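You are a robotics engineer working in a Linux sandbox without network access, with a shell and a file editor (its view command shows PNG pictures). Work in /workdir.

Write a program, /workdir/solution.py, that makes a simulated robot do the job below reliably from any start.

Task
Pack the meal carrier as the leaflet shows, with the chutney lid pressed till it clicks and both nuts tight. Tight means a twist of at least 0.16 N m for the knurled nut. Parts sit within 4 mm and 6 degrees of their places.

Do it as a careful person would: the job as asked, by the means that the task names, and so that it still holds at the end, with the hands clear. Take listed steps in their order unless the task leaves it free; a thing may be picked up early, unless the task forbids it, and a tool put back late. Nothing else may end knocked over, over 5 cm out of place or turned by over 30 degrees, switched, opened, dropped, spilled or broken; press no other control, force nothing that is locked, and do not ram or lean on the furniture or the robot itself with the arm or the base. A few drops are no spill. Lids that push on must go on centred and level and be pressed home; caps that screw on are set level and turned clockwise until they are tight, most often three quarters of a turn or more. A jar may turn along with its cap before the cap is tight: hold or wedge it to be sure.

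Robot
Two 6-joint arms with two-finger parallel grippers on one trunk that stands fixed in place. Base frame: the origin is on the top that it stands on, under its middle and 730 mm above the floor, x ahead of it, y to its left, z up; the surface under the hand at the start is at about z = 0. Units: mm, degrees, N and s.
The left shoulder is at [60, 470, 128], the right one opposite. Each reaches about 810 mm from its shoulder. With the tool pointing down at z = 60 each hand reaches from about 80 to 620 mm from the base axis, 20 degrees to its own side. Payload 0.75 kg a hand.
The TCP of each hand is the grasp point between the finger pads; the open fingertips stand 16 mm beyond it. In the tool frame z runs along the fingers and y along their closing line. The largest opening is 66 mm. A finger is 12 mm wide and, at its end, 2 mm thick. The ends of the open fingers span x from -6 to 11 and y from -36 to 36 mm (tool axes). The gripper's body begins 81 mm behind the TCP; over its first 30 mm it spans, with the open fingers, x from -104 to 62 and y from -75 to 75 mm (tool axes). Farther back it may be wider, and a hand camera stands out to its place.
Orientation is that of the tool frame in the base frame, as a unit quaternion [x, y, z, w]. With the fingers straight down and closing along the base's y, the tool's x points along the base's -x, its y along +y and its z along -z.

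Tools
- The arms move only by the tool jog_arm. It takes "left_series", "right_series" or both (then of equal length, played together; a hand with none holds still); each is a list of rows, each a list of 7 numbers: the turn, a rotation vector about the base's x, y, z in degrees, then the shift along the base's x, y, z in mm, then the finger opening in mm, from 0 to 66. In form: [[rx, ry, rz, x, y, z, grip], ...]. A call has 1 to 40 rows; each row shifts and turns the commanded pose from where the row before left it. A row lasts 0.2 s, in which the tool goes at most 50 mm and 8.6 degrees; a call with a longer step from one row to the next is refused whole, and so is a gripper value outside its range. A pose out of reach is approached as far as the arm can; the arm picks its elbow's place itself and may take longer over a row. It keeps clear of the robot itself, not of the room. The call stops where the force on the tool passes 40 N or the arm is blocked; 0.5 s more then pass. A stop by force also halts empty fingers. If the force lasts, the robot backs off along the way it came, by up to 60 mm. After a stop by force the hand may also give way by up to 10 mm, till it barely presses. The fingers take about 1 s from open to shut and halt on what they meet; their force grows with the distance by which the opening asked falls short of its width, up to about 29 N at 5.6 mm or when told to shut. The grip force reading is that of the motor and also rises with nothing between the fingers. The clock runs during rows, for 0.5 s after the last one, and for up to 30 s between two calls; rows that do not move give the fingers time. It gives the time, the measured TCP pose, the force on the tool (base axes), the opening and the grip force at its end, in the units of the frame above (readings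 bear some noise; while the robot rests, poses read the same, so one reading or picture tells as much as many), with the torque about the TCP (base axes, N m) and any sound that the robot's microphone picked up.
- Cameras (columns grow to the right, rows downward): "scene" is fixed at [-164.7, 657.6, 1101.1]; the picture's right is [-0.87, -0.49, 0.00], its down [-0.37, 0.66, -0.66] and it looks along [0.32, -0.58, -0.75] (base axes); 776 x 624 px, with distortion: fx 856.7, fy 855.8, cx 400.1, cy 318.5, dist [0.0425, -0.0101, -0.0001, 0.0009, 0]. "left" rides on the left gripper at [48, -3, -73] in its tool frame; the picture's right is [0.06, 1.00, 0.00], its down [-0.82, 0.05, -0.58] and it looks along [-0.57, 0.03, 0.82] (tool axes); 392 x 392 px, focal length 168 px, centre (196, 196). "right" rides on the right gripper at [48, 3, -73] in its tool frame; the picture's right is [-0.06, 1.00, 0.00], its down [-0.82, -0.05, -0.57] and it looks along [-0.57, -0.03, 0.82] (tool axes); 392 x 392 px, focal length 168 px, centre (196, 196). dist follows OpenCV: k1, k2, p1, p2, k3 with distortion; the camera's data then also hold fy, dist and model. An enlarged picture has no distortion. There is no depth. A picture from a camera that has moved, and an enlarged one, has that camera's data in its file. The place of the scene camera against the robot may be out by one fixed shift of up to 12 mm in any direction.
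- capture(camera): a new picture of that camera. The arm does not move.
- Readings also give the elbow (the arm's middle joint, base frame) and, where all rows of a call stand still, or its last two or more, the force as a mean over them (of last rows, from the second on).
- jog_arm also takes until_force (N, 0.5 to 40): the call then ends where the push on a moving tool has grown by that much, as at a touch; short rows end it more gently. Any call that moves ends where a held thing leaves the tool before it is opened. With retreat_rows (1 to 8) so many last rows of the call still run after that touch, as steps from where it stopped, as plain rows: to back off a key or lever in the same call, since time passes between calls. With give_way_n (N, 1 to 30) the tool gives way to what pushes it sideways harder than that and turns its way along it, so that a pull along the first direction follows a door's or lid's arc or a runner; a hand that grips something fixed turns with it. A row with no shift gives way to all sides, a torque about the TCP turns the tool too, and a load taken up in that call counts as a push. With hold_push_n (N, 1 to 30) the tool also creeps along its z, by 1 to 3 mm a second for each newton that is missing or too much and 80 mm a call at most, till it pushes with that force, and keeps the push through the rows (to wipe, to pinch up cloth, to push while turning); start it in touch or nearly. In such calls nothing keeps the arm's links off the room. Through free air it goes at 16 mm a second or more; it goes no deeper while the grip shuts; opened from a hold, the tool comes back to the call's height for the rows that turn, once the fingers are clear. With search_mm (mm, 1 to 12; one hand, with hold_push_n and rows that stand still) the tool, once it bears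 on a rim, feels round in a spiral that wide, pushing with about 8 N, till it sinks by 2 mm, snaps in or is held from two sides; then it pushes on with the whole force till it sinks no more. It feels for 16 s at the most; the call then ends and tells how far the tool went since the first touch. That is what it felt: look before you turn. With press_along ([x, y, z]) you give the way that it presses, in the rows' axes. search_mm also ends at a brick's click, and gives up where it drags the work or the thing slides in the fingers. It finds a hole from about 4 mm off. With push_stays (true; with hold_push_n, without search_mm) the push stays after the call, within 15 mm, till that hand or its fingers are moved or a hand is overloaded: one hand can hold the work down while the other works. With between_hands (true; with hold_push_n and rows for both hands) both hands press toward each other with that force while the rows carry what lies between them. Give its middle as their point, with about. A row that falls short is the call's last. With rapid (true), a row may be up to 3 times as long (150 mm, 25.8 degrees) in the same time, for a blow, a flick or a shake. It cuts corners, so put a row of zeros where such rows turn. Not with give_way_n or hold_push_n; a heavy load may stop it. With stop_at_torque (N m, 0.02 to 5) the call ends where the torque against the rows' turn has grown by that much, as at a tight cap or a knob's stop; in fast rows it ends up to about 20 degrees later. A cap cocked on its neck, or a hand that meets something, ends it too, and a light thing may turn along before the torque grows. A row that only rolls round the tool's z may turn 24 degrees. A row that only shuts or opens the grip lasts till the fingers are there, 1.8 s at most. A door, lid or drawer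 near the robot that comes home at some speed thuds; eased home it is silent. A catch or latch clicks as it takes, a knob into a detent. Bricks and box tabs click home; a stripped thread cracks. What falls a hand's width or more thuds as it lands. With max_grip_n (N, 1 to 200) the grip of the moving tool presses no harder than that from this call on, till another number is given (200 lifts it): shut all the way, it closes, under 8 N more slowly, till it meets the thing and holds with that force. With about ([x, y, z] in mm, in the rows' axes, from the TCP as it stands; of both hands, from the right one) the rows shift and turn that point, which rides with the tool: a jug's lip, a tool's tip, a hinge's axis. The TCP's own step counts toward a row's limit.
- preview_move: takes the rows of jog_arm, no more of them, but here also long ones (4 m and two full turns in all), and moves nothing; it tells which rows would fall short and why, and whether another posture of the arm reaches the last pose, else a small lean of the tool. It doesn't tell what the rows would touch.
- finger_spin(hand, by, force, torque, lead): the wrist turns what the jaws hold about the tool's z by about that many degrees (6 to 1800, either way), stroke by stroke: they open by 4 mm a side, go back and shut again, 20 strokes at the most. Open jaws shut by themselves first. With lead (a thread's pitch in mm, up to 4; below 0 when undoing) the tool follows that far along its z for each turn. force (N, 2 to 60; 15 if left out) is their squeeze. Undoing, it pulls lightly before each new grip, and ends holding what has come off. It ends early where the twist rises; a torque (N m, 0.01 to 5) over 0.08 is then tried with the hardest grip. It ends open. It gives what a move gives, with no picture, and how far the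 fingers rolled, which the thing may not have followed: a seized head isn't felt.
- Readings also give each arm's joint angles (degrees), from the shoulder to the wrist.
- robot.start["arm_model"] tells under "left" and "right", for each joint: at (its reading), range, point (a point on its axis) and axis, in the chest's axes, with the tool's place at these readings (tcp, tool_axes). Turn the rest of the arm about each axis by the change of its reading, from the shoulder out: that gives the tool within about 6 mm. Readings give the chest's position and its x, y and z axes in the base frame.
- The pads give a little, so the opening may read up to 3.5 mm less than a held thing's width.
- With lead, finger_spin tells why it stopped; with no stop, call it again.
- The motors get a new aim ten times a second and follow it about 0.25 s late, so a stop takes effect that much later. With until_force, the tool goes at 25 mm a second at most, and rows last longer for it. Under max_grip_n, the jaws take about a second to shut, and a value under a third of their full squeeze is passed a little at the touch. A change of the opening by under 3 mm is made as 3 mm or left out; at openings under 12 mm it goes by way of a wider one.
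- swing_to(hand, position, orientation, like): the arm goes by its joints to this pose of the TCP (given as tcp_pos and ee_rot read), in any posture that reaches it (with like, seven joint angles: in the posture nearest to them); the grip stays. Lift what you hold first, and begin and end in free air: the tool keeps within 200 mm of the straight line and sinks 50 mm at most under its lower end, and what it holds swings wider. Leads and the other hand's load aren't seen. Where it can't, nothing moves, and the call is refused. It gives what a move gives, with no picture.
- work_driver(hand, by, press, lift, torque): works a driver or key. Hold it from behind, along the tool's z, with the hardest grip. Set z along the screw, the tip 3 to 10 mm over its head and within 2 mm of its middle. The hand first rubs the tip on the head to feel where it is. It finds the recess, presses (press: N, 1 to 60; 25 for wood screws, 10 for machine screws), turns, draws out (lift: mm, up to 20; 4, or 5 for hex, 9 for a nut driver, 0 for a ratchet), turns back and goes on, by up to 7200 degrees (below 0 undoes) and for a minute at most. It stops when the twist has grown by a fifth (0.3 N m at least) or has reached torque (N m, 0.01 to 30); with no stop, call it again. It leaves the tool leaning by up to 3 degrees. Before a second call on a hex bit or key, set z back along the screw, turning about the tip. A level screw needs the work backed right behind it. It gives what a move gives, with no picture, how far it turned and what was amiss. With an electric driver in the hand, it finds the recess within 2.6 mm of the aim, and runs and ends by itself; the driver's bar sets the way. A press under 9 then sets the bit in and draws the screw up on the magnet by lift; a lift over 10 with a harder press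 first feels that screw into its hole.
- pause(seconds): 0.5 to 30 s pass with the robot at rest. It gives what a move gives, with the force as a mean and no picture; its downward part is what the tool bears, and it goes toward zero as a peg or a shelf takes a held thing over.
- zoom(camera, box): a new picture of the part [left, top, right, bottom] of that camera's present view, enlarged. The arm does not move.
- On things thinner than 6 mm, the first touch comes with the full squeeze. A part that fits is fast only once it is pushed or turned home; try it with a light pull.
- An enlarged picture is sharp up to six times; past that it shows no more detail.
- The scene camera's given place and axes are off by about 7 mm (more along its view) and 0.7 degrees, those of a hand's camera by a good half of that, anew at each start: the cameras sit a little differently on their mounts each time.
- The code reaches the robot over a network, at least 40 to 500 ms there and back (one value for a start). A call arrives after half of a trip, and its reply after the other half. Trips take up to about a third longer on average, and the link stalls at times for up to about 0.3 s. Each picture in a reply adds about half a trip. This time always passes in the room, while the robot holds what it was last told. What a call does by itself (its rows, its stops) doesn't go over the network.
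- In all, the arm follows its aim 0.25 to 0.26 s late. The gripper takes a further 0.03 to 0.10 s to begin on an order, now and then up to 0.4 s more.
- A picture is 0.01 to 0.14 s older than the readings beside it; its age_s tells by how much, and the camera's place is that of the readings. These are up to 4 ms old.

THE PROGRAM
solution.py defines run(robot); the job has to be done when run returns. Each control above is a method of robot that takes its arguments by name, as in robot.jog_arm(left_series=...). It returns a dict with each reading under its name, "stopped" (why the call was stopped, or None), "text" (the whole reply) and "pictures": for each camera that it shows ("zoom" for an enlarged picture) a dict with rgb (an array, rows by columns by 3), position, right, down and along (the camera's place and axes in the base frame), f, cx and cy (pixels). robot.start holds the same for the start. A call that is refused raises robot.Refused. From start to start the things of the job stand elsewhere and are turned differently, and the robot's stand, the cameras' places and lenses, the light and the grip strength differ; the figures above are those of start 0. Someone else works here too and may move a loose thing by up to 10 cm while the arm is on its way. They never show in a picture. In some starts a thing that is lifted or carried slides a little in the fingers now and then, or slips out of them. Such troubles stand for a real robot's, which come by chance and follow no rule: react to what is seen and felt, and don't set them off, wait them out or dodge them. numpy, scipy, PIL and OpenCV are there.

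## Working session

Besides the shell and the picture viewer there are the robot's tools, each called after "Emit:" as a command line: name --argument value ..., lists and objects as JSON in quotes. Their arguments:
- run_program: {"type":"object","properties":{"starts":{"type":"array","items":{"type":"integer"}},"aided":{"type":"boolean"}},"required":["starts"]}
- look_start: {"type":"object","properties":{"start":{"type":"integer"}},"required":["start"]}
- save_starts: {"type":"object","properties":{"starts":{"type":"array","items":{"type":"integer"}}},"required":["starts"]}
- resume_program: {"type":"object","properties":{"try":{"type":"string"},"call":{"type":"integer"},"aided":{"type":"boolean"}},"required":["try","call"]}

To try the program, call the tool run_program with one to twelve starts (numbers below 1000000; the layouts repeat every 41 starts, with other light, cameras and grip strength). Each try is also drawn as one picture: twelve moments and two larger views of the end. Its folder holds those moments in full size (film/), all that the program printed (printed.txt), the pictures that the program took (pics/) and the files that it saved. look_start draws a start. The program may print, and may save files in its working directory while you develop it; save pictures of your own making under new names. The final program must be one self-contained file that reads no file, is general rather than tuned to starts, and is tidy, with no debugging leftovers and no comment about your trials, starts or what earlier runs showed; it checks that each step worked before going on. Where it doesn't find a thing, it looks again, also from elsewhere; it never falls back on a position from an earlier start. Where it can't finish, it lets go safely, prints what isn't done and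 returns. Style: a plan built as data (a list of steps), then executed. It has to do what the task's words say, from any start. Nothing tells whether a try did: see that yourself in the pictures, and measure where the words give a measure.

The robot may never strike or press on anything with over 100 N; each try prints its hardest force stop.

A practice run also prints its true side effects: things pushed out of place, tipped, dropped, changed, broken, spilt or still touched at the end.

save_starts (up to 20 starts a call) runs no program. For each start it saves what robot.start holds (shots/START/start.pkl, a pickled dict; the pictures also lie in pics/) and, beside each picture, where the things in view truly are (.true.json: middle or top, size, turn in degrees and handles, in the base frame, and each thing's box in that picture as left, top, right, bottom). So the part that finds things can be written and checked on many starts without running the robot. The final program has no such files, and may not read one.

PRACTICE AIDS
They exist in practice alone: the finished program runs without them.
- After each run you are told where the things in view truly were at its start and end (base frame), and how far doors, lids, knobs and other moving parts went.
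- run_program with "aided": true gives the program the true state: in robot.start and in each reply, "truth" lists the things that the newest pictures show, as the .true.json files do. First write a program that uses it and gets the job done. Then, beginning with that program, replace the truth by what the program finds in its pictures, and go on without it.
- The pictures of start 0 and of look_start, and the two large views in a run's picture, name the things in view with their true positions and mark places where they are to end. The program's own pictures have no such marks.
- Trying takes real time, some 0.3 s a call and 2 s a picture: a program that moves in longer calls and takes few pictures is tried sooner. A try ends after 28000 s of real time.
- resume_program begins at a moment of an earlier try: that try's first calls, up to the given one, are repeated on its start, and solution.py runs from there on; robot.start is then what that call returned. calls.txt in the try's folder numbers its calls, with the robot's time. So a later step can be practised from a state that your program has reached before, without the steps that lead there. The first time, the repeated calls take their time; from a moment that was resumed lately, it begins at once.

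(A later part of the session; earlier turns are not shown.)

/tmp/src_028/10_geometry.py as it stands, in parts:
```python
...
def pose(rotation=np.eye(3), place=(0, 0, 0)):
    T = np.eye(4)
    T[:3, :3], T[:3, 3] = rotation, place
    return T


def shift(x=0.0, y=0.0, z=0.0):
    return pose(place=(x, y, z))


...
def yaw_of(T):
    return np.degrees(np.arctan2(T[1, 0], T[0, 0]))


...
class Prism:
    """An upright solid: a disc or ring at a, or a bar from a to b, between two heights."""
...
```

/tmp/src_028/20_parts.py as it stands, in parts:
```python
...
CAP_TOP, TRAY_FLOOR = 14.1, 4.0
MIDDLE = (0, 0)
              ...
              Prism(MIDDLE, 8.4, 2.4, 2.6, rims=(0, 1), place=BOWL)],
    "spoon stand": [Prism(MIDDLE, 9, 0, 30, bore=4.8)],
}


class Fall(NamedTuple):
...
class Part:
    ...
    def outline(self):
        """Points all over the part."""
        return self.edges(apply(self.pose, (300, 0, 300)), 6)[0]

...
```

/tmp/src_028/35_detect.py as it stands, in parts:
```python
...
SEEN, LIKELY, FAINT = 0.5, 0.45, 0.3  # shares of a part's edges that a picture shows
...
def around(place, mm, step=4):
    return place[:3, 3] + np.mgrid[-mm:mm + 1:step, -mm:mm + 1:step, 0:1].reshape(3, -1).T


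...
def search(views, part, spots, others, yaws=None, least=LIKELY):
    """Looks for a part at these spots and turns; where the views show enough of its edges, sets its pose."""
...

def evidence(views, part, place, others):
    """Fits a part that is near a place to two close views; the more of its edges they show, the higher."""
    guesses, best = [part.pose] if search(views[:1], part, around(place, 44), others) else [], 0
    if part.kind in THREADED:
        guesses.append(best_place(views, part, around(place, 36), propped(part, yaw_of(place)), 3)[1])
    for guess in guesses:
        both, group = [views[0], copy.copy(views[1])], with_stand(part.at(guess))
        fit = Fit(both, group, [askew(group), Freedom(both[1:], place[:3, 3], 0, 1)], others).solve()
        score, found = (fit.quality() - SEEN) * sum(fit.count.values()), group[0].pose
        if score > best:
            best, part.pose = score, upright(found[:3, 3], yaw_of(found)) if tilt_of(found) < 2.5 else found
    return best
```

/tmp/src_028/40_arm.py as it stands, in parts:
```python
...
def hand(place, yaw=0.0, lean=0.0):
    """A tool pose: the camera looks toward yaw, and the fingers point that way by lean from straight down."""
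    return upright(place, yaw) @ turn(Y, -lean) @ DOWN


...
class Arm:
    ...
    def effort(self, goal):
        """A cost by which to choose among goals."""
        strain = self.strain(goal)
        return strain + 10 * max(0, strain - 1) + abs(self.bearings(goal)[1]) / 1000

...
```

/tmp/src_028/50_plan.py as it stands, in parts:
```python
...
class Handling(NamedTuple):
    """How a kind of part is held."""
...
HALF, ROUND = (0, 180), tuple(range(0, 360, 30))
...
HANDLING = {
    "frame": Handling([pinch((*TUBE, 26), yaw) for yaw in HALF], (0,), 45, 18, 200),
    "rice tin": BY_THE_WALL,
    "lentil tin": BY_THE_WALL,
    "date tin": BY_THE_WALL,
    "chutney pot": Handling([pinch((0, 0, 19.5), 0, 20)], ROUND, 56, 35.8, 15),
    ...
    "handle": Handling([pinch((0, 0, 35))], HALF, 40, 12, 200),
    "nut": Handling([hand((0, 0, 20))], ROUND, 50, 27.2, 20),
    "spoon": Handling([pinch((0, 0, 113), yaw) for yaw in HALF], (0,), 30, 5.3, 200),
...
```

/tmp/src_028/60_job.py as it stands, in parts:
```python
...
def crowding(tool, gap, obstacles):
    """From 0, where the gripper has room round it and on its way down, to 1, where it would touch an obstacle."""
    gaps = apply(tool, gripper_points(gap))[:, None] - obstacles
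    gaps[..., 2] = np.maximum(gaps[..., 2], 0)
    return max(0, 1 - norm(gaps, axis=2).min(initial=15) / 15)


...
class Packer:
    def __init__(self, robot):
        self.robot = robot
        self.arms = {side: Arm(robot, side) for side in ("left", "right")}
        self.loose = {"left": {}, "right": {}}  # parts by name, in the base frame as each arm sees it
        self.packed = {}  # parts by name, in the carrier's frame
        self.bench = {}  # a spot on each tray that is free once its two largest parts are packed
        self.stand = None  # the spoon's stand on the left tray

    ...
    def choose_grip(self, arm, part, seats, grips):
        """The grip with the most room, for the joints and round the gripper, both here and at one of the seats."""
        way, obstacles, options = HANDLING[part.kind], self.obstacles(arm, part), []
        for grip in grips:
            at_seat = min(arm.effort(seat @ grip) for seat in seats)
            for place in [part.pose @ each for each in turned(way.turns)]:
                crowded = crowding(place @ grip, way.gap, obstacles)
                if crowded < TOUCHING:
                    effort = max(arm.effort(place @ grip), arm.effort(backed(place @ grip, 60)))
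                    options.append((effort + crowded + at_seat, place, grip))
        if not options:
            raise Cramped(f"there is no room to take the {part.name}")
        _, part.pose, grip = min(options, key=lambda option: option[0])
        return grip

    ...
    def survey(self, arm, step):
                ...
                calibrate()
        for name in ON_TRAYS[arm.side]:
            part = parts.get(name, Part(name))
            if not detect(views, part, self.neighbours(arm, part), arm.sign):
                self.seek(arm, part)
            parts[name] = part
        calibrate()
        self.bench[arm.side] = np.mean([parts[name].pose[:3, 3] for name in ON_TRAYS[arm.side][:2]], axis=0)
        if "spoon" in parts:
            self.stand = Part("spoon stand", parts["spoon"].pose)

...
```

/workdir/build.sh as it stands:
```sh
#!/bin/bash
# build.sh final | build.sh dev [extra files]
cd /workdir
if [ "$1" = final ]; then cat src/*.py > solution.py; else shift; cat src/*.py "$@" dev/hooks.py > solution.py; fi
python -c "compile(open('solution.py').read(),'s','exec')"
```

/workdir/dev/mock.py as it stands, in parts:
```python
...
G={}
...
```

View /tmp/m0.png

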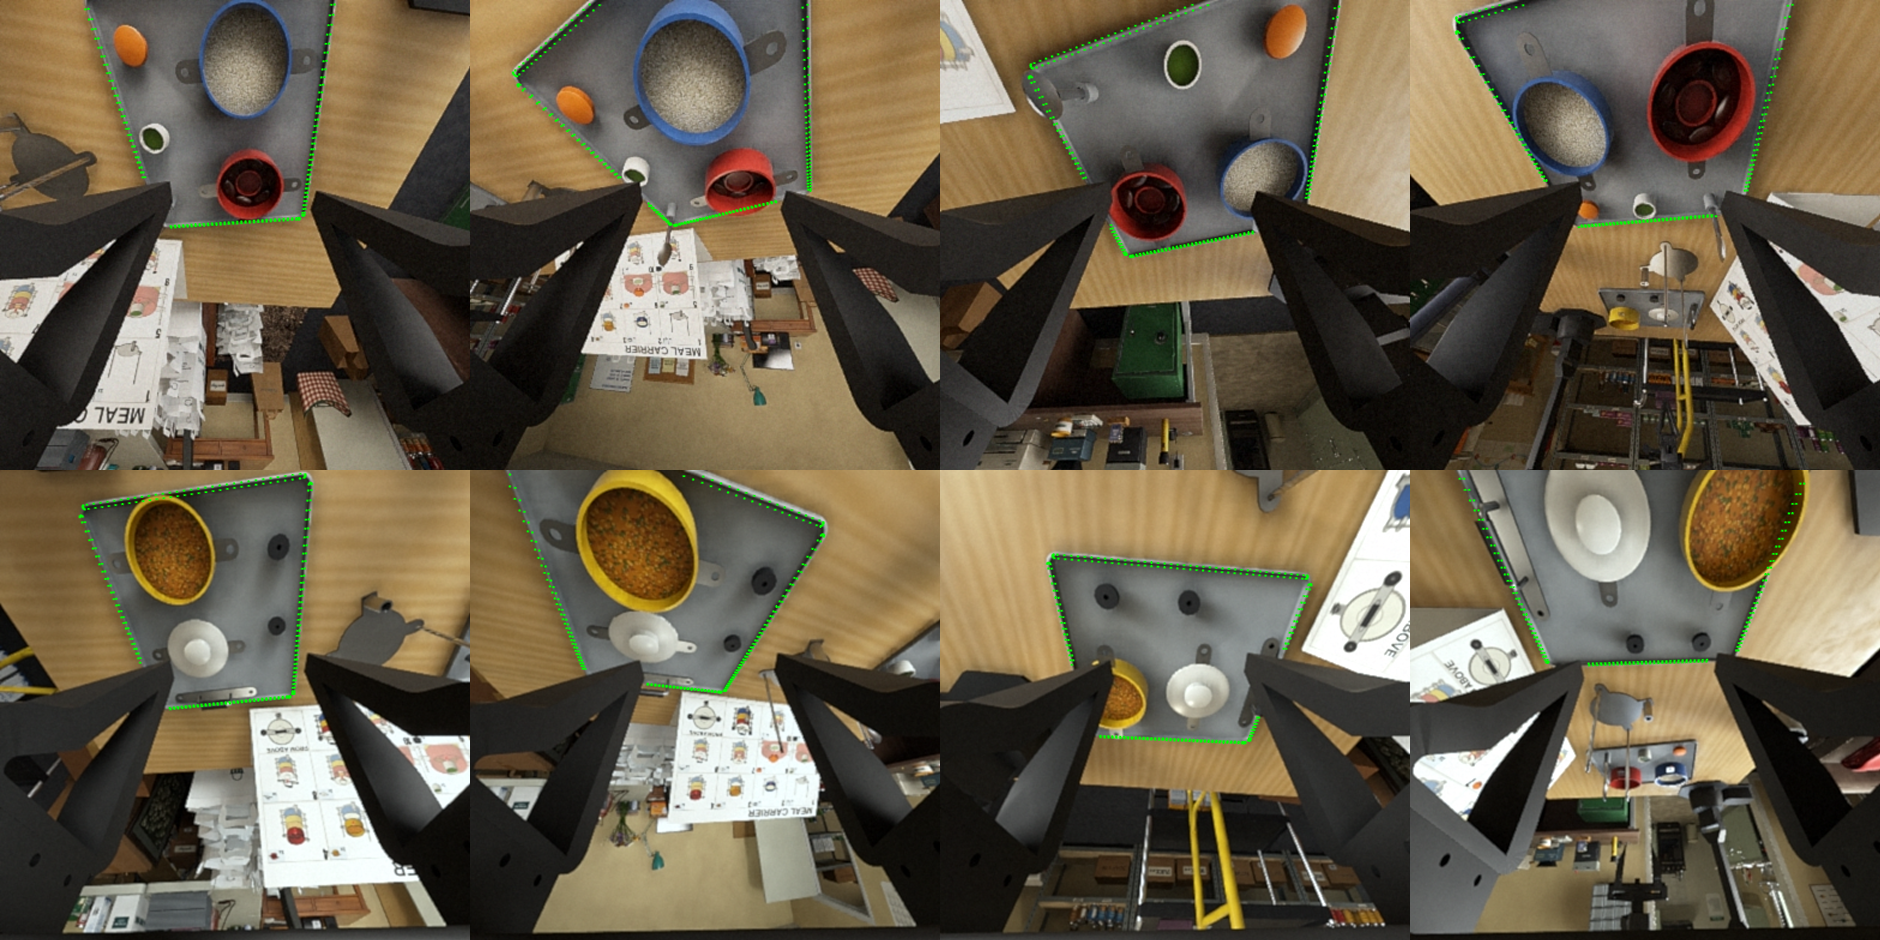

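```bash
cd /workdir && python - <<'E'
import re
p='src/20_parts.py';s=open(p).read()
s=s.replace('''    "spoon stand": [Prism(MIDDLE, 9, 0, 30, bore=4.8)],
''','''    "spoon stand": [Prism(MIDDLE, 9, 0, 30, bore=4.8)],
    "tray": [*[Prism((-145, y), 1.8, TRAY_FLOOR, 12, b=(145, y), rims=(0, 1)) for y in (-138.2, 138.2)],
             *[Prism((x, -130), 1.8, TRAY_FLOOR, 12, b=(x, 130), rims=(0, 1)) for x in (-153.2, 153.2)]],
''')
open(p,'w').write(s)
p='src/35_detect.py';s=open(p).read()
s=s.replace('''def evidence(views''','''def find_rim(views, parts):
    """Points on the rim of the tray that these parts lie on; none where the views do not show it."""
    tray, middle = Part("tray"), shift(*np.mean([part.pose[:2, 3] for part in parts], axis=0))
    for pair in (views[:2], views[2:]):
        if search(pair, tray, around(middle, 72), parts, range(0, 180, 4), FAINT):
            return tray.outline()
    return np.zeros((0, 3))


def evidence(views''')
open(p,'w').write(s)
p='src/60_job.py';s=open(p).read()
s=s.replace('''        self.stand = None  #''','''        self.rims = {}  # points on the rim of each tray
        self.stand = None  #''')
s=s.replace('''                    options.append((effort + crowded + at_seat, place, grip))''','''                    by_rim = crowding(place @ grip, way.gap, self.rims[arm.side])
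                    options.append((effort + crowded + by_rim + at_seat, place, grip))''')
s=s.replace('''        if "spoon" in parts:
            self.stand''','''        self.rims[arm.side] = find_rim(views, [part for part in parts.values() if part.kind != "frame"])
        if "spoon" in parts:
            self.stand''')
open(p,'w').write(s)
p='src/50_plan.py';s=open(p).read()
s=s.replace('''"nut": Handling([hand((0, 0, 20))], ROUND, 50, 27.2, 20)''','''"nut": Handling([hand((0, 0, 20))], ROUND, 42, 27.2, 20)''')
open(p,'w').write(s)
E
diff -r src /tmp/src_028; grep -h "^grip chutney\|^grip nut" runs/027_start*/log.txt | sort -s -k2,3 | cut -c1-130; cat dev/inject.py | head -60; cat dev/resume.py
```

```text
diff -r src/20_parts.py /tmp/src_028/20_parts.py
39,40d38
<     "tray": [*[Prism((-145, y), 1.8, TRAY_FLOOR, 12, b=(145, y), rims=(0, 1)) for y in (-138.2, 138.2)],
<              *[Prism((x, -130), 1.8, TRAY_FLOOR, 12, b=(x, 130), rims=(0, 1)) for x in (-153.2, 153.2)]],
diff -r src/35_detect.py /tmp/src_028/35_detect.py
155,163d154
< def find_rim(views, parts):
<     """Points on the rim of the tray that these parts lie on; none where the views do not show it."""
<     tray, middle = Part("tray"), shift(*np.mean([part.pose[:2, 3] for part in parts], axis=0))
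<     for pair in (views[:2], views[2:]):
<         if search(pair, tray, around(middle, 72), parts, range(0, 180, 4), FAINT):
<             return tray.outline()
<     return np.zeros((0, 3))
< 
< 
diff -r src/50_plan.py /tmp/src_028/50_plan.py
46c46
<     "nut": Handling([hand((0, 0, 20))], ROUND, 42, 27.2, 20),
---
>     "nut": Handling([hand((0, 0, 20))], ROUND, 50, 27.2, 20),
diff -r src/60_job.py /tmp/src_028/60_job.py
57d56
<         self.rims = {}  # points on the rim of each tray
181,182c180
<                     by_rim = crowding(place @ grip, way.gap, self.rims[arm.side])
<                     options.append((effort + crowded + by_rim + at_seat, place, grip))
---
>                     options.append((effort + crowded + at_seat, place, grip))
371d368
<         self.rims[arm.side] = find_rim(views, [part for part in parts.values() if part.kind != "frame"])
grip chutney lid [221.1 105.1  27.8] tilt [  0.  -19.6] yaw 90.1 crowding 0.00 effort 0.74
grip chutney lid [231.2 102.4  27.8] tilt [  0.  -19.6] yaw 90.1 crowding 0.00 effort 0.73
grip chutney lid [305.3 115.2  28.5] tilt [ -9.8 -17. ] yaw 60.0 crowding 0.00 effort 0.69
grip chutney lid [215.  105.   27.8] tilt [  0.  -19.6] yaw 90.1 crowding 0.00 effort 0.75
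grip chutney lid [208.1 118.7  27.8] tilt [-17.   -9.8] yaw 30.1 crowding 0.00 effort 0.76
grip chutney lid [213.4 115.1  27.8] tilt [19.6  0. ] yaw -179.9 crowding 0.00 effort 0.75
grip chutney lid [231.8 168.7  27.6] tilt [  9.8 -17. ] yaw 120.0 crowding 0.00 effort 0.80
grip chutney lid [238.9 115.9  27.8] tilt [  9.8 -17. ] yaw 120.1 crowding 0.00 effort 0.74
grip chutney lid [205.8 115.3  27.8] tilt [19.6  0. ] yaw -179.9 crowding 0.00 effort 0.75
grip chutney lid [209.1  99.9  27.8] tilt [19.6  0. ] yaw -179.9 crowding 0.00 effort 0.73
grip chutney lid [218.9  98.9  27.8] tilt [  9.8 -17. ] yaw 120.0 crowding 0.01 effort 0.73
grip chutney lid [225.9 106.8  27.8] tilt [19.6  0. ] yaw -180.0 crowding 0.00 effort 0.73
grip chutney pot [321.7 120.2  35.8] tilt [ -9.8 -17. ] yaw 60.1 crowding 0.00 effort 0.67
grip chutney pot [332.3 111.1  35.8] tilt [ -9.8 -17. ] yaw 60.1 crowding 0.00 effort 0.65
grip chutney pot [316.5 106.5  35.8] tilt [ -9.8 -17. ] yaw 60.1 crowding 0.00 effort 0.66
grip chutney pot [308.7 118.8  35.8] tilt [ -9.8 -17. ] yaw 60.1 crowding 0.00 effort 0.68
grip chutney pot [316.3 113.8  35.8] tilt [ -9.8 -17. ] yaw 60.1 crowding 0.00 effort 0.67
grip chutney pot [341.4 114.3  35.8] tilt [ -9.8 -17. ] yaw 60.1 crowding 0.00 effort 0.65
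grip chutney pot [308.2 105.6  35.8] tilt [ -9.8 -17. ] yaw 60.1 crowding 0.00 effort 0.67
grip chutney pot [372.2 179.4  32.4] tilt [ -9.7 -17. ] yaw 60.4 crowding 0.00 effort 0.70
grip chutney pot [312.1  98.3  35.8] tilt [ -9.8 -17. ] yaw 60.1 crowding 0.00 effort 0.66
grip chutney pot [320.9 106.1  35.8] tilt [ -9.8 -17. ] yaw 60.0 crowding 0.00 effort 0.66
grip chutney pot [327.5 123.8  35.8] tilt [ -9.8 -17. ] yaw 60.0 crowding 0.00 effort 0.67
grip nut [ 250.9 -238.7   24. ] tilt [0. 0.] yaw -120.2 crowding 0.00 effort 0.77
grip nut [ 351.3 -234.7   24. ] tilt [0. 0.] yaw -150.2 crowding 0.00 effort 0.68
grip nut [ 240.4 -237.    24. ] tilt [0. 0.] yaw -120.0 crowding 0.00 effort 0.78
grip nut [ 340.6 -230.7   24. ] tilt [0. 0.] yaw -150.1 crowding 0.00 effort 0.69
grip nut [ 242.6 -221.1   24. ] tilt [0. 0.] yaw -119.9 crowding 0.00 effort 0.76
grip nut [ 343.1 -220.5   24. ] tilt [0. 0.] yaw -150.0 crowding 0.00 effort 0.67
grip nut [ 260.5 -231.2   24. ] tilt [0. 0.] yaw -120.1 crowding 0.00 effort 0.76
grip nut [ 360.6 -239.8   24. ] tilt [0. 0.] yaw -150.1 crowding 0.00 effort 0.67
grip nut [ 255.6 -223.2   24. ] tilt [0. 0.] yaw -120.1 crowding 0.00 effort 0.75
grip nut [ 356.  -226.2   24. ] tilt [0. 0.] yaw -150.1 crowding 0.00 effort 0.66
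grip nut [ 241.1 -227.    24. ] tilt [0. 0.] yaw -120.2 crowding 0.00 effort 0.77
grip nut [ 341.6 -228.5   24. ] tilt [0. 0.] yaw -150.2 crowding 0.00 effort 0.68
grip nut [ 233.5 -237.1   24. ] tilt [0. 0.] yaw -120.1 crowding 0.00 effort 0.78
grip nut [ 334.1 -238.8   24. ] tilt [0. 0.] yaw -150.1 crowding 0.00 effort 0.70
grip nut [ 341.4 -227.3   24. ] tilt [0. 0.] yaw -150.0 crowding 0.00 effort 0.68
grip nut [ 240.9 -227.4   24. ] tilt [0. 0.] yaw -120.1 crowding 0.00 effort 0.77
grip nut [ 351.1 -241.8   24. ] tilt [0. 0.] yaw -150.2 crowding 0.00 effort 0.68
grip nut [ 250.6 -242.5   24. ] tilt [0. 0.] yaw -120.1 crowding 0.00 effort 0.78
grip nut [ 237.7 -231.3   24. ] tilt [0. 0.] yaw -120.1 crowding 0.00 effort 0.77
grip nut [ 338.2 -230.5   24. ] tilt [0. 0.] yaw -150.1 crowding 0.00 effort 0.69

# ======== fault injection (development only)
_fetch=Packer.fetch;_TODO={}
def _inject(self,arm,part,seats):
    if 'set' not in _TODO:
        _TODO['set']=1;key=min(START_KEYS,key=lambda k:norm(np.array(START_KEYS[k])-np.r_[self.arms['left'].zero,self.arms['right'].zero]))
        _TODO.update(DROPS.get(key,{}));log('start',key,_TODO)
    spec=_TODO.pop(part.name,None)
    if spec is None: return _fetch(self,arm,part,seats)
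    log('INJECT',part.name,spec)
    if spec[0]=='drop':
        _,axis,deg,rise,dx,dy=spec;_fetch(self,arm,part,seats)
        arm.go(shift(z=35)@arm.pose,pace=10);up=shift(z=rise-35)@arm.pose
        arm.go(up,twist(np.r_[np.radians(deg)*np.array(axis),dx,dy,0],up[:3,3])@up,pace=15)
        arm.grip(66);arm.grip(66)
    elif spec[0]=='place':
        if not self.pick(arm,part,[part.pose],[pinch((0,0,9.5),0,40)]): raise Trouble('inject pick failed')
        xy=arm.carrier[:2,3]+spec[1:];P=lambda z:pinch((*xy,z),np.degrees(np.arctan2(-spec[2],-spec[1])),40)
        arm.go(shift(z=45)@arm.pose,backed(P(20),70),P(20),pace=15);arm.reach(P(11),5,2);arm.grip(50);arm.back_off(70)
    else:
        r=14 if part.kind=='nut' else 18
        if not self.pick(arm,part,[part.pose],[pinch((0,0,9.5),0,-33)]): raise Trouble('inject pick failed')
        yaw=yaw_of(arm.pose)+180;xy=(part.pose[:2,3]+self.bench[arm.side][:2])/2;z0=part.pose[2,3]
        P=lambda z,lean:pinch((*xy,z0+z),yaw,lean)
        arm.go(shift(z=45)@arm.pose,P(60,0),P(50,50),pace=15);arm.reach(P(r+2,50),5,2);arm.grip(60)
        if spec[0]=='over':
            arm.go(P(r+1,8),P(r,-38),pace=12);arm.reach(P(r,-38),5,1.5);arm.grip(0,15);log('inject width',arm.width)
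            arm.go(P(45,-38),P(45,45),pace=15);arm.reach(P(13,45),5,2);arm.grip(60)
        arm.back_off(60)
    arm.grip(0);raise Trouble('injected')
Packer.fetch=_inject
# resume.py RUN:STEP[:UNTIL[:CALL]] ... -> /tmp/resume.py ; with CALL the step begins with a recovery
import sys,glob,pickle,base64
out=[]
for a in sys.argv[1:]:
    a=a.split(':');d='/workdir/runs/'+a[0];st=pickle.load(open(d+'/states.pkl','rb'))[int(a[1])]
    st['until']=int(a[2]) if len(a)>2 else 99;st['recover']=len(a)>3
    if st['recover']: st['n']=int(a[3])
    st['clock']=float([l for l in open(d+'/log.txt') if l.startswith(' #') and ' t=' in l and int(l.split()[0][1:])<=st['n']][-1].split()[1][2:])
    out.append(st);print(d,'call',st['n'],st['clock'])
open('/tmp/resume.py','w').write('\nRESUME=%r\n'%base64.b64encode(pickle.dumps(out)).decode())
```

```bash
cd /workdir && ./build.sh dev && OMP_NUM_THREADS=1 timeout 500 python dev/mock.py 2>&1 | tail -8 | cut -c1-250; sed -n 1,40p dev/mock.py | cut -c1-200
```

```text
           ~~~~~~~~~~~~^^
  File "/workdir/src/20_parts.py", line 93, in outline
    return self.edges(apply(self.pose, (300, 0, 300)), 6)[0]
                      ~~~~~^^^^^^^^^^^^^^^^^^^^^^^^^^
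  File "/workdir/src/10_geometry.py", line 28, in apply
    return np.asarray(points, float) @ T[:3, :3].T + T[:3, 3]
                                       ~^^^^^^^^
TypeError: 'NoneType' object is not subscriptable
# smoke test of the control flow: ideal kinematics, no pictures
import sys,pickle,os,glob,json
os.makedirs('/tmp/mock',exist_ok=True);os.chdir('/tmp/mock')
G={}
for f in sorted(glob.glob('/workdir/src/*.py')): exec(compile(open(f).read(),f,'exec'),G)
globals().update(G)
START=pickle.load(open('/workdir/shots/0/start.pkl','rb'))
FAULTS=set(sys.argv[1:])
W={n:upright(p,y) for n,p,y in [('rice tin',(240,235,4),-90),('date tin',(390,236,4),-90),('chutney pot',(311,100,4),0),('chutney lid',(211,100,4),0),('spoon',(416,96,4),-90),('lentil tin',(238,-357,4
SEAT={s.part:s.seat for s in PLAN[::-1] if s.action=='put on'}
K={n:Part(n).kind for n in W};LIE={f:[n for n in W if K[n]==FALLS[f].kind][0] for f in FAULTS if f in FALLS};FAULTS|=set(LIE.values());LIE={n:f for f,n in LIE.items()}
class Robot:
    class Refused(Exception): pass
    def __init__(s):
        s.start=START;s.r=dict(START,stopped=None,text='');s.t=0;s.held={};s.n=0;s.tq=0
        s.T={h:pose(Rotation.from_quat(START[h+'_ee_rot']).as_matrix(),START[h+'_tcp_pos']) for h in('left','right')}
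    def out(s,h,stop=None,text=''):
        a=ARMS[h];q=np.degrees(a.solve(s.T[h],a.angles));s.n+=1
        s.r=dict(s.r,stopped=stop,text=text,clock=s.t,pictures={});s.r.update({h+'_tcp_pos':s.T[h][:3,3].round(1).tolist(),h+'_ee_rot':Rotation.from_matrix(s.T[h][:3,:3]).as_quat().tolist(),h+'_joint 
    def swing_to(s,hand,position,orientation,like): json.dumps([position,orientation,like]);return s.out(hand)
    def jog_arm(s,left_series=None,right_series=None,**o):
        json.dumps([left_series,right_series,o]);h='left' if left_series else 'right';rows=left_series or right_series;assert 1<=len(rows)<=40
        for r in rows:
            assert norm(r[3:6])<=50 and norm(r[:3])<=24 and 0<=r[6]<=66,r;s.t+=.2
            if r[6]==0 and h not in s.held:
                c=[n for n in W if min(norm((W[n]@turn(Z,d)@g)[:3,3]-s.T[h][:3,3]) for g in HANDLING[K[n]].grips+leaning(HANDLING[K[n]].grips)+[SLANTED]*(K[n]=='lying spoon') for d in HANDLING[K[n]].t
                if c and K[c[0]]=='lying spoon' and tilt_of(s.T[h])<170: W['spoon']=W['spoon']@FALLS['lying spoon'].pose;K['spoon']='spoon'
                if c: s.held[h]=c[0],inv(s.T[h])@W[c[0]]
            if r[6]>0 and h in s.held:
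                n,_=s.held.pop(h);s.tq=0
                if K[n] in FALLS and tilt_of(W[n])<30 and n!='spoon': print('relocated',K[n],W[n][:3,3])
                elif K[n] in FALLS:
                    print('released',K[n],'tilt',tilt_of(W[n]@FALLS[K[n]].pose),'low',Part(n,W[n],K[n]).outline()[:,2].min(),'gripper low',apply(s.T[h],gripper_points(46))[:,2].min(),'strain',ARMS[h].
                    K[n]=K[n][9:]+' on edge' if 'upturned' in K[n] else K[n] if n=='spoon' else FALLS[K[n]].kind;W[n]=upright((*W[n][:2,3],4),yaw_of(W[n]))
                elif n in SEAT and W[n][2,3]>W['frame'][2,3]+SEAT[n][2]-5 and 'nut' not in n or 'nut' in n and W[n][2,3]>155.5 and n not in THREAD: W[n][2,3]=SEAT[n][2];THREAD.add(n)
            s.r[h+'_gripper_width']=HANDLING[K[s.held[h][0]]].width if h in s.held else r[6]
            s.T[h]=twist(np.r_[np.radians(r[:3]),r[3:6]],s.T[h][:3,3])@s.T[h]
            a=ARMS[h];q=np.degrees(a.solve(s.T[h],np.radians(QS[h][-1]) if QS[h] else a.angles))
            if QS[h] and abs(q-QS[h][-1])[:5].max()>MAXSTEP[0]: MAXSTEP[:]=abs(q-QS[h][-1])[:5].max().round(),h,s.n,q.round()
            QS[h].append(q)
```

```bash
cd /workdir && sed -n 40,90p dev/mock.py | cut -c1-260
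```

```text
            QS[h].append(q)
            if h in s.held:
                n,H=s.held[h]
                if 'nut' in n and n in THREAD:
                    W[n][2,3]+=r[2]/360;s.tq=max(0,(152.3-W[n][2,3])*3.6)
                    if s.tq>o.get('stop_at_torque',9): return s.out(h,'torque')
                else: W[n]=s.T[h]@H
                if 'until_force' in o and W[n][2,3]<0.5: return s.out(h,'touch')
                if n in FAULTS and W[n][2,3]>22: FAULTS.discard(n);K[n]=LIE.get(n,K[n]);W[n]=upright(eval(os.environ['AT']) if 'AT' in os.environ else W[n][:3,3],yaw_of(W[n])+YAW*(n in LIE));s.held.pop(h);W[n][2,3]=4*(n!='frame');s.r[h+'_gripper_width']=0;retu
        return s.out(h,None,'heard: snap' if 'hold_push_n' in o else '')
QS={'left':[],'right':[]};MAXSTEP=[0];YAW=float(os.environ.get('YAW',0));THREAD=set();ARMS={}
_i=Arm.__init__
def init(s,r,side): _i(s,r,side);ARMS[side]=s
Arm.__init__=init
class V:
    def __init__(s,a): s.pose=a.pose@a.mount;s.eye=s.pose[:3,3];s.base=s.pose
class F:
    def __init__(s,*a): pass
    def refine(s): return s
    solve=refine
    def quality(s,*a,**k): return .8
Arm.picture=lambda s,*a:None;Arm.view=lambda s,*a:V(s);G['find_mount']=lambda p,m,w:m;Arm.look=lambda s,*a:V(s);Arm.calibrate=lambda *a:None;Fingers.mask=lambda *a:None
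def _detect(views,part,others,sign,*a): part.pose=W[part.name].copy();return part.kind==K[part.name]
def _measure(a,b,stack,part,pads,leeway):
    for v in(a,b): v.pose=inv(levelled(W['frame'])@shift(z=-W['frame'][2,3]))@v.base
    part.pose=inv(W['frame']@shift(z=-W['frame'][2,3]))@W[part.name] if pads is None else part.pose
    if 'stuck' in FAULTS and part.name=='lentil tin': part.pose=shift(z=30)@part.pose
    return F()
robot=Robot();pk=Packer(robot)
G.update(find_ears=lambda *a:None,evidence=lambda v,p,pl,o:100*_detect(v,p,o,1),search=lambda *a:True,Fit=F,fitted=lambda *a:F(),detect=_detect,measure=_measure,Packer=lambda r:pk)
G['run'](robot);print('calls',robot.n,'time',round(robot.t))
for n in W: print(n,(inv(W['frame'])@W[n])[:3,3].round(1),end='; ')
print();print('joint extremes',np.array(QS['left']).min(0).round(),np.array(QS['left']).max(0).round(),np.array(QS['right']).min(0).round(),np.array(QS['right']).max(0).round(),'max step',MAXSTEP)
```

```bash
cd /workdir && sed -i "s/^G.update(find_ears=/G.update(find_rim=lambda v,p:Part('tray',shift(315,200) if p[0].pose[1,3]>0 else shift(332,-322)).outline(),find_ears=/" dev/mock.py && cat > /tmp/patch_mock.py <<'E'
s=open('/workdir/dev/mock.py').read()
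s=s.replace("G['run'](robot)","""_cg=Packer.choose_grip
def cg(s,arm,part,*a):
    g=_cg(s,arm,part,*a);T=part.pose@g
    if os.environ.get('V'): print(part.name,T[:3,3].round(),'yaw %.0f rim %.2f effort %.2f'%(yaw_of(T),crowding(T,HANDLING[part.kind].gap,s.rims[arm.side]),arm.effort(T)))
    return g
Packer.choose_grip=cg
G['run'](robot)""")
open('/workdir/dev/mock.py','w').write(s)
E
python /tmp/patch_mock.py; V=1 OMP_NUM_THREADS=1 python dev/mock.py 2>&1 | tail -18 | cut -c1-250; for at in "(200,-260,4)" "(197,-202,4)" "(300,-200,4)"; do V=1 AT=$at OMP_NUM_THREADS=1 python dev/mock.py "second nut" 2>&1 | grep "^second nut"; done
```

```text
rice tin [291. 232.  50.] yaw 90 rim 0.00 effort 0.76
lentil tin [ 289. -354.   50.] yaw -90 rim 0.00 effort 0.87
date tin [441. 233.  50.] yaw 90 rim 0.00 effort 0.61
chutney pot [312. 101.  36.] yaw 60 rim 0.00 effort 0.66
chutney lid [210. 101.  28.] yaw 120 rim 0.00 effort 0.74
put on chutney lid: the chutney lid does not sit in its place
chutney lid [224. -41. 134.] yaw 120 rim 0.00 effort 0.52
put on chutney lid: the chutney lid does not sit in its place
chutney lid [224. -41. 134.] yaw 120 rim 0.00 effort 0.52
carrier lid [ 375. -356.   26.] yaw 180 rim 0.00 effort 0.74
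handle [ 466. -338.   51.] yaw -90 rim 0.00 effort 0.65
first nut [ 241. -222.   24.] yaw -120 rim 0.00 effort 0.76
second nut [ 341. -222.   24.] yaw -120 rim 0.00 effort 0.68
spoon [416.  93. 129.] yaw 90 rim 0.00 effort 0.79
The meal carrier is packed.
calls 329 time 576
rice tin [-0.  -0.1  5. ]; date tin [ 0.1  0.  89. ]; chutney pot [-0.1  0.  93. ]; chutney lid [ -0.5  -1.3 115. ]; spoon [ -0. -72.   5.]; lentil tin [ 0. -0. 47.]; carrier lid [ 1.00e-01 -1.00e-01  1.31e+02]; handle [  0.   0. 147.]; first nut [-7
joint extremes [  27.  -33.   37.  -20.   29. -110.] [ 74.  36. 129.  28. 108. 128.] [  14.  -46.   46.  -17.   48. -111.] [ 78.  40. 136.  33. 104. 138.] max step [np.float64(10.0), 'left', 0, array([ 54.,  23.,  56.,  -0., 101.,  53.])]
second nut [ 341. -222.   24.] yaw -120 rim 0.00 effort 0.68
second nut [ 200. -260.   24.] yaw -0 rim 0.00 effort 0.95
second nut [ 341. -222.   24.] yaw -120 rim 0.00 effort 0.68
second nut [ 197. -202.   24.] yaw 180 rim 0.87 effort 0.83
second nut [ 341. -222.   24.] yaw -120 rim 0.00 effort 0.68
second nut [ 300. -200.   24.] yaw -90 rim 0.17 effort 0.73
```

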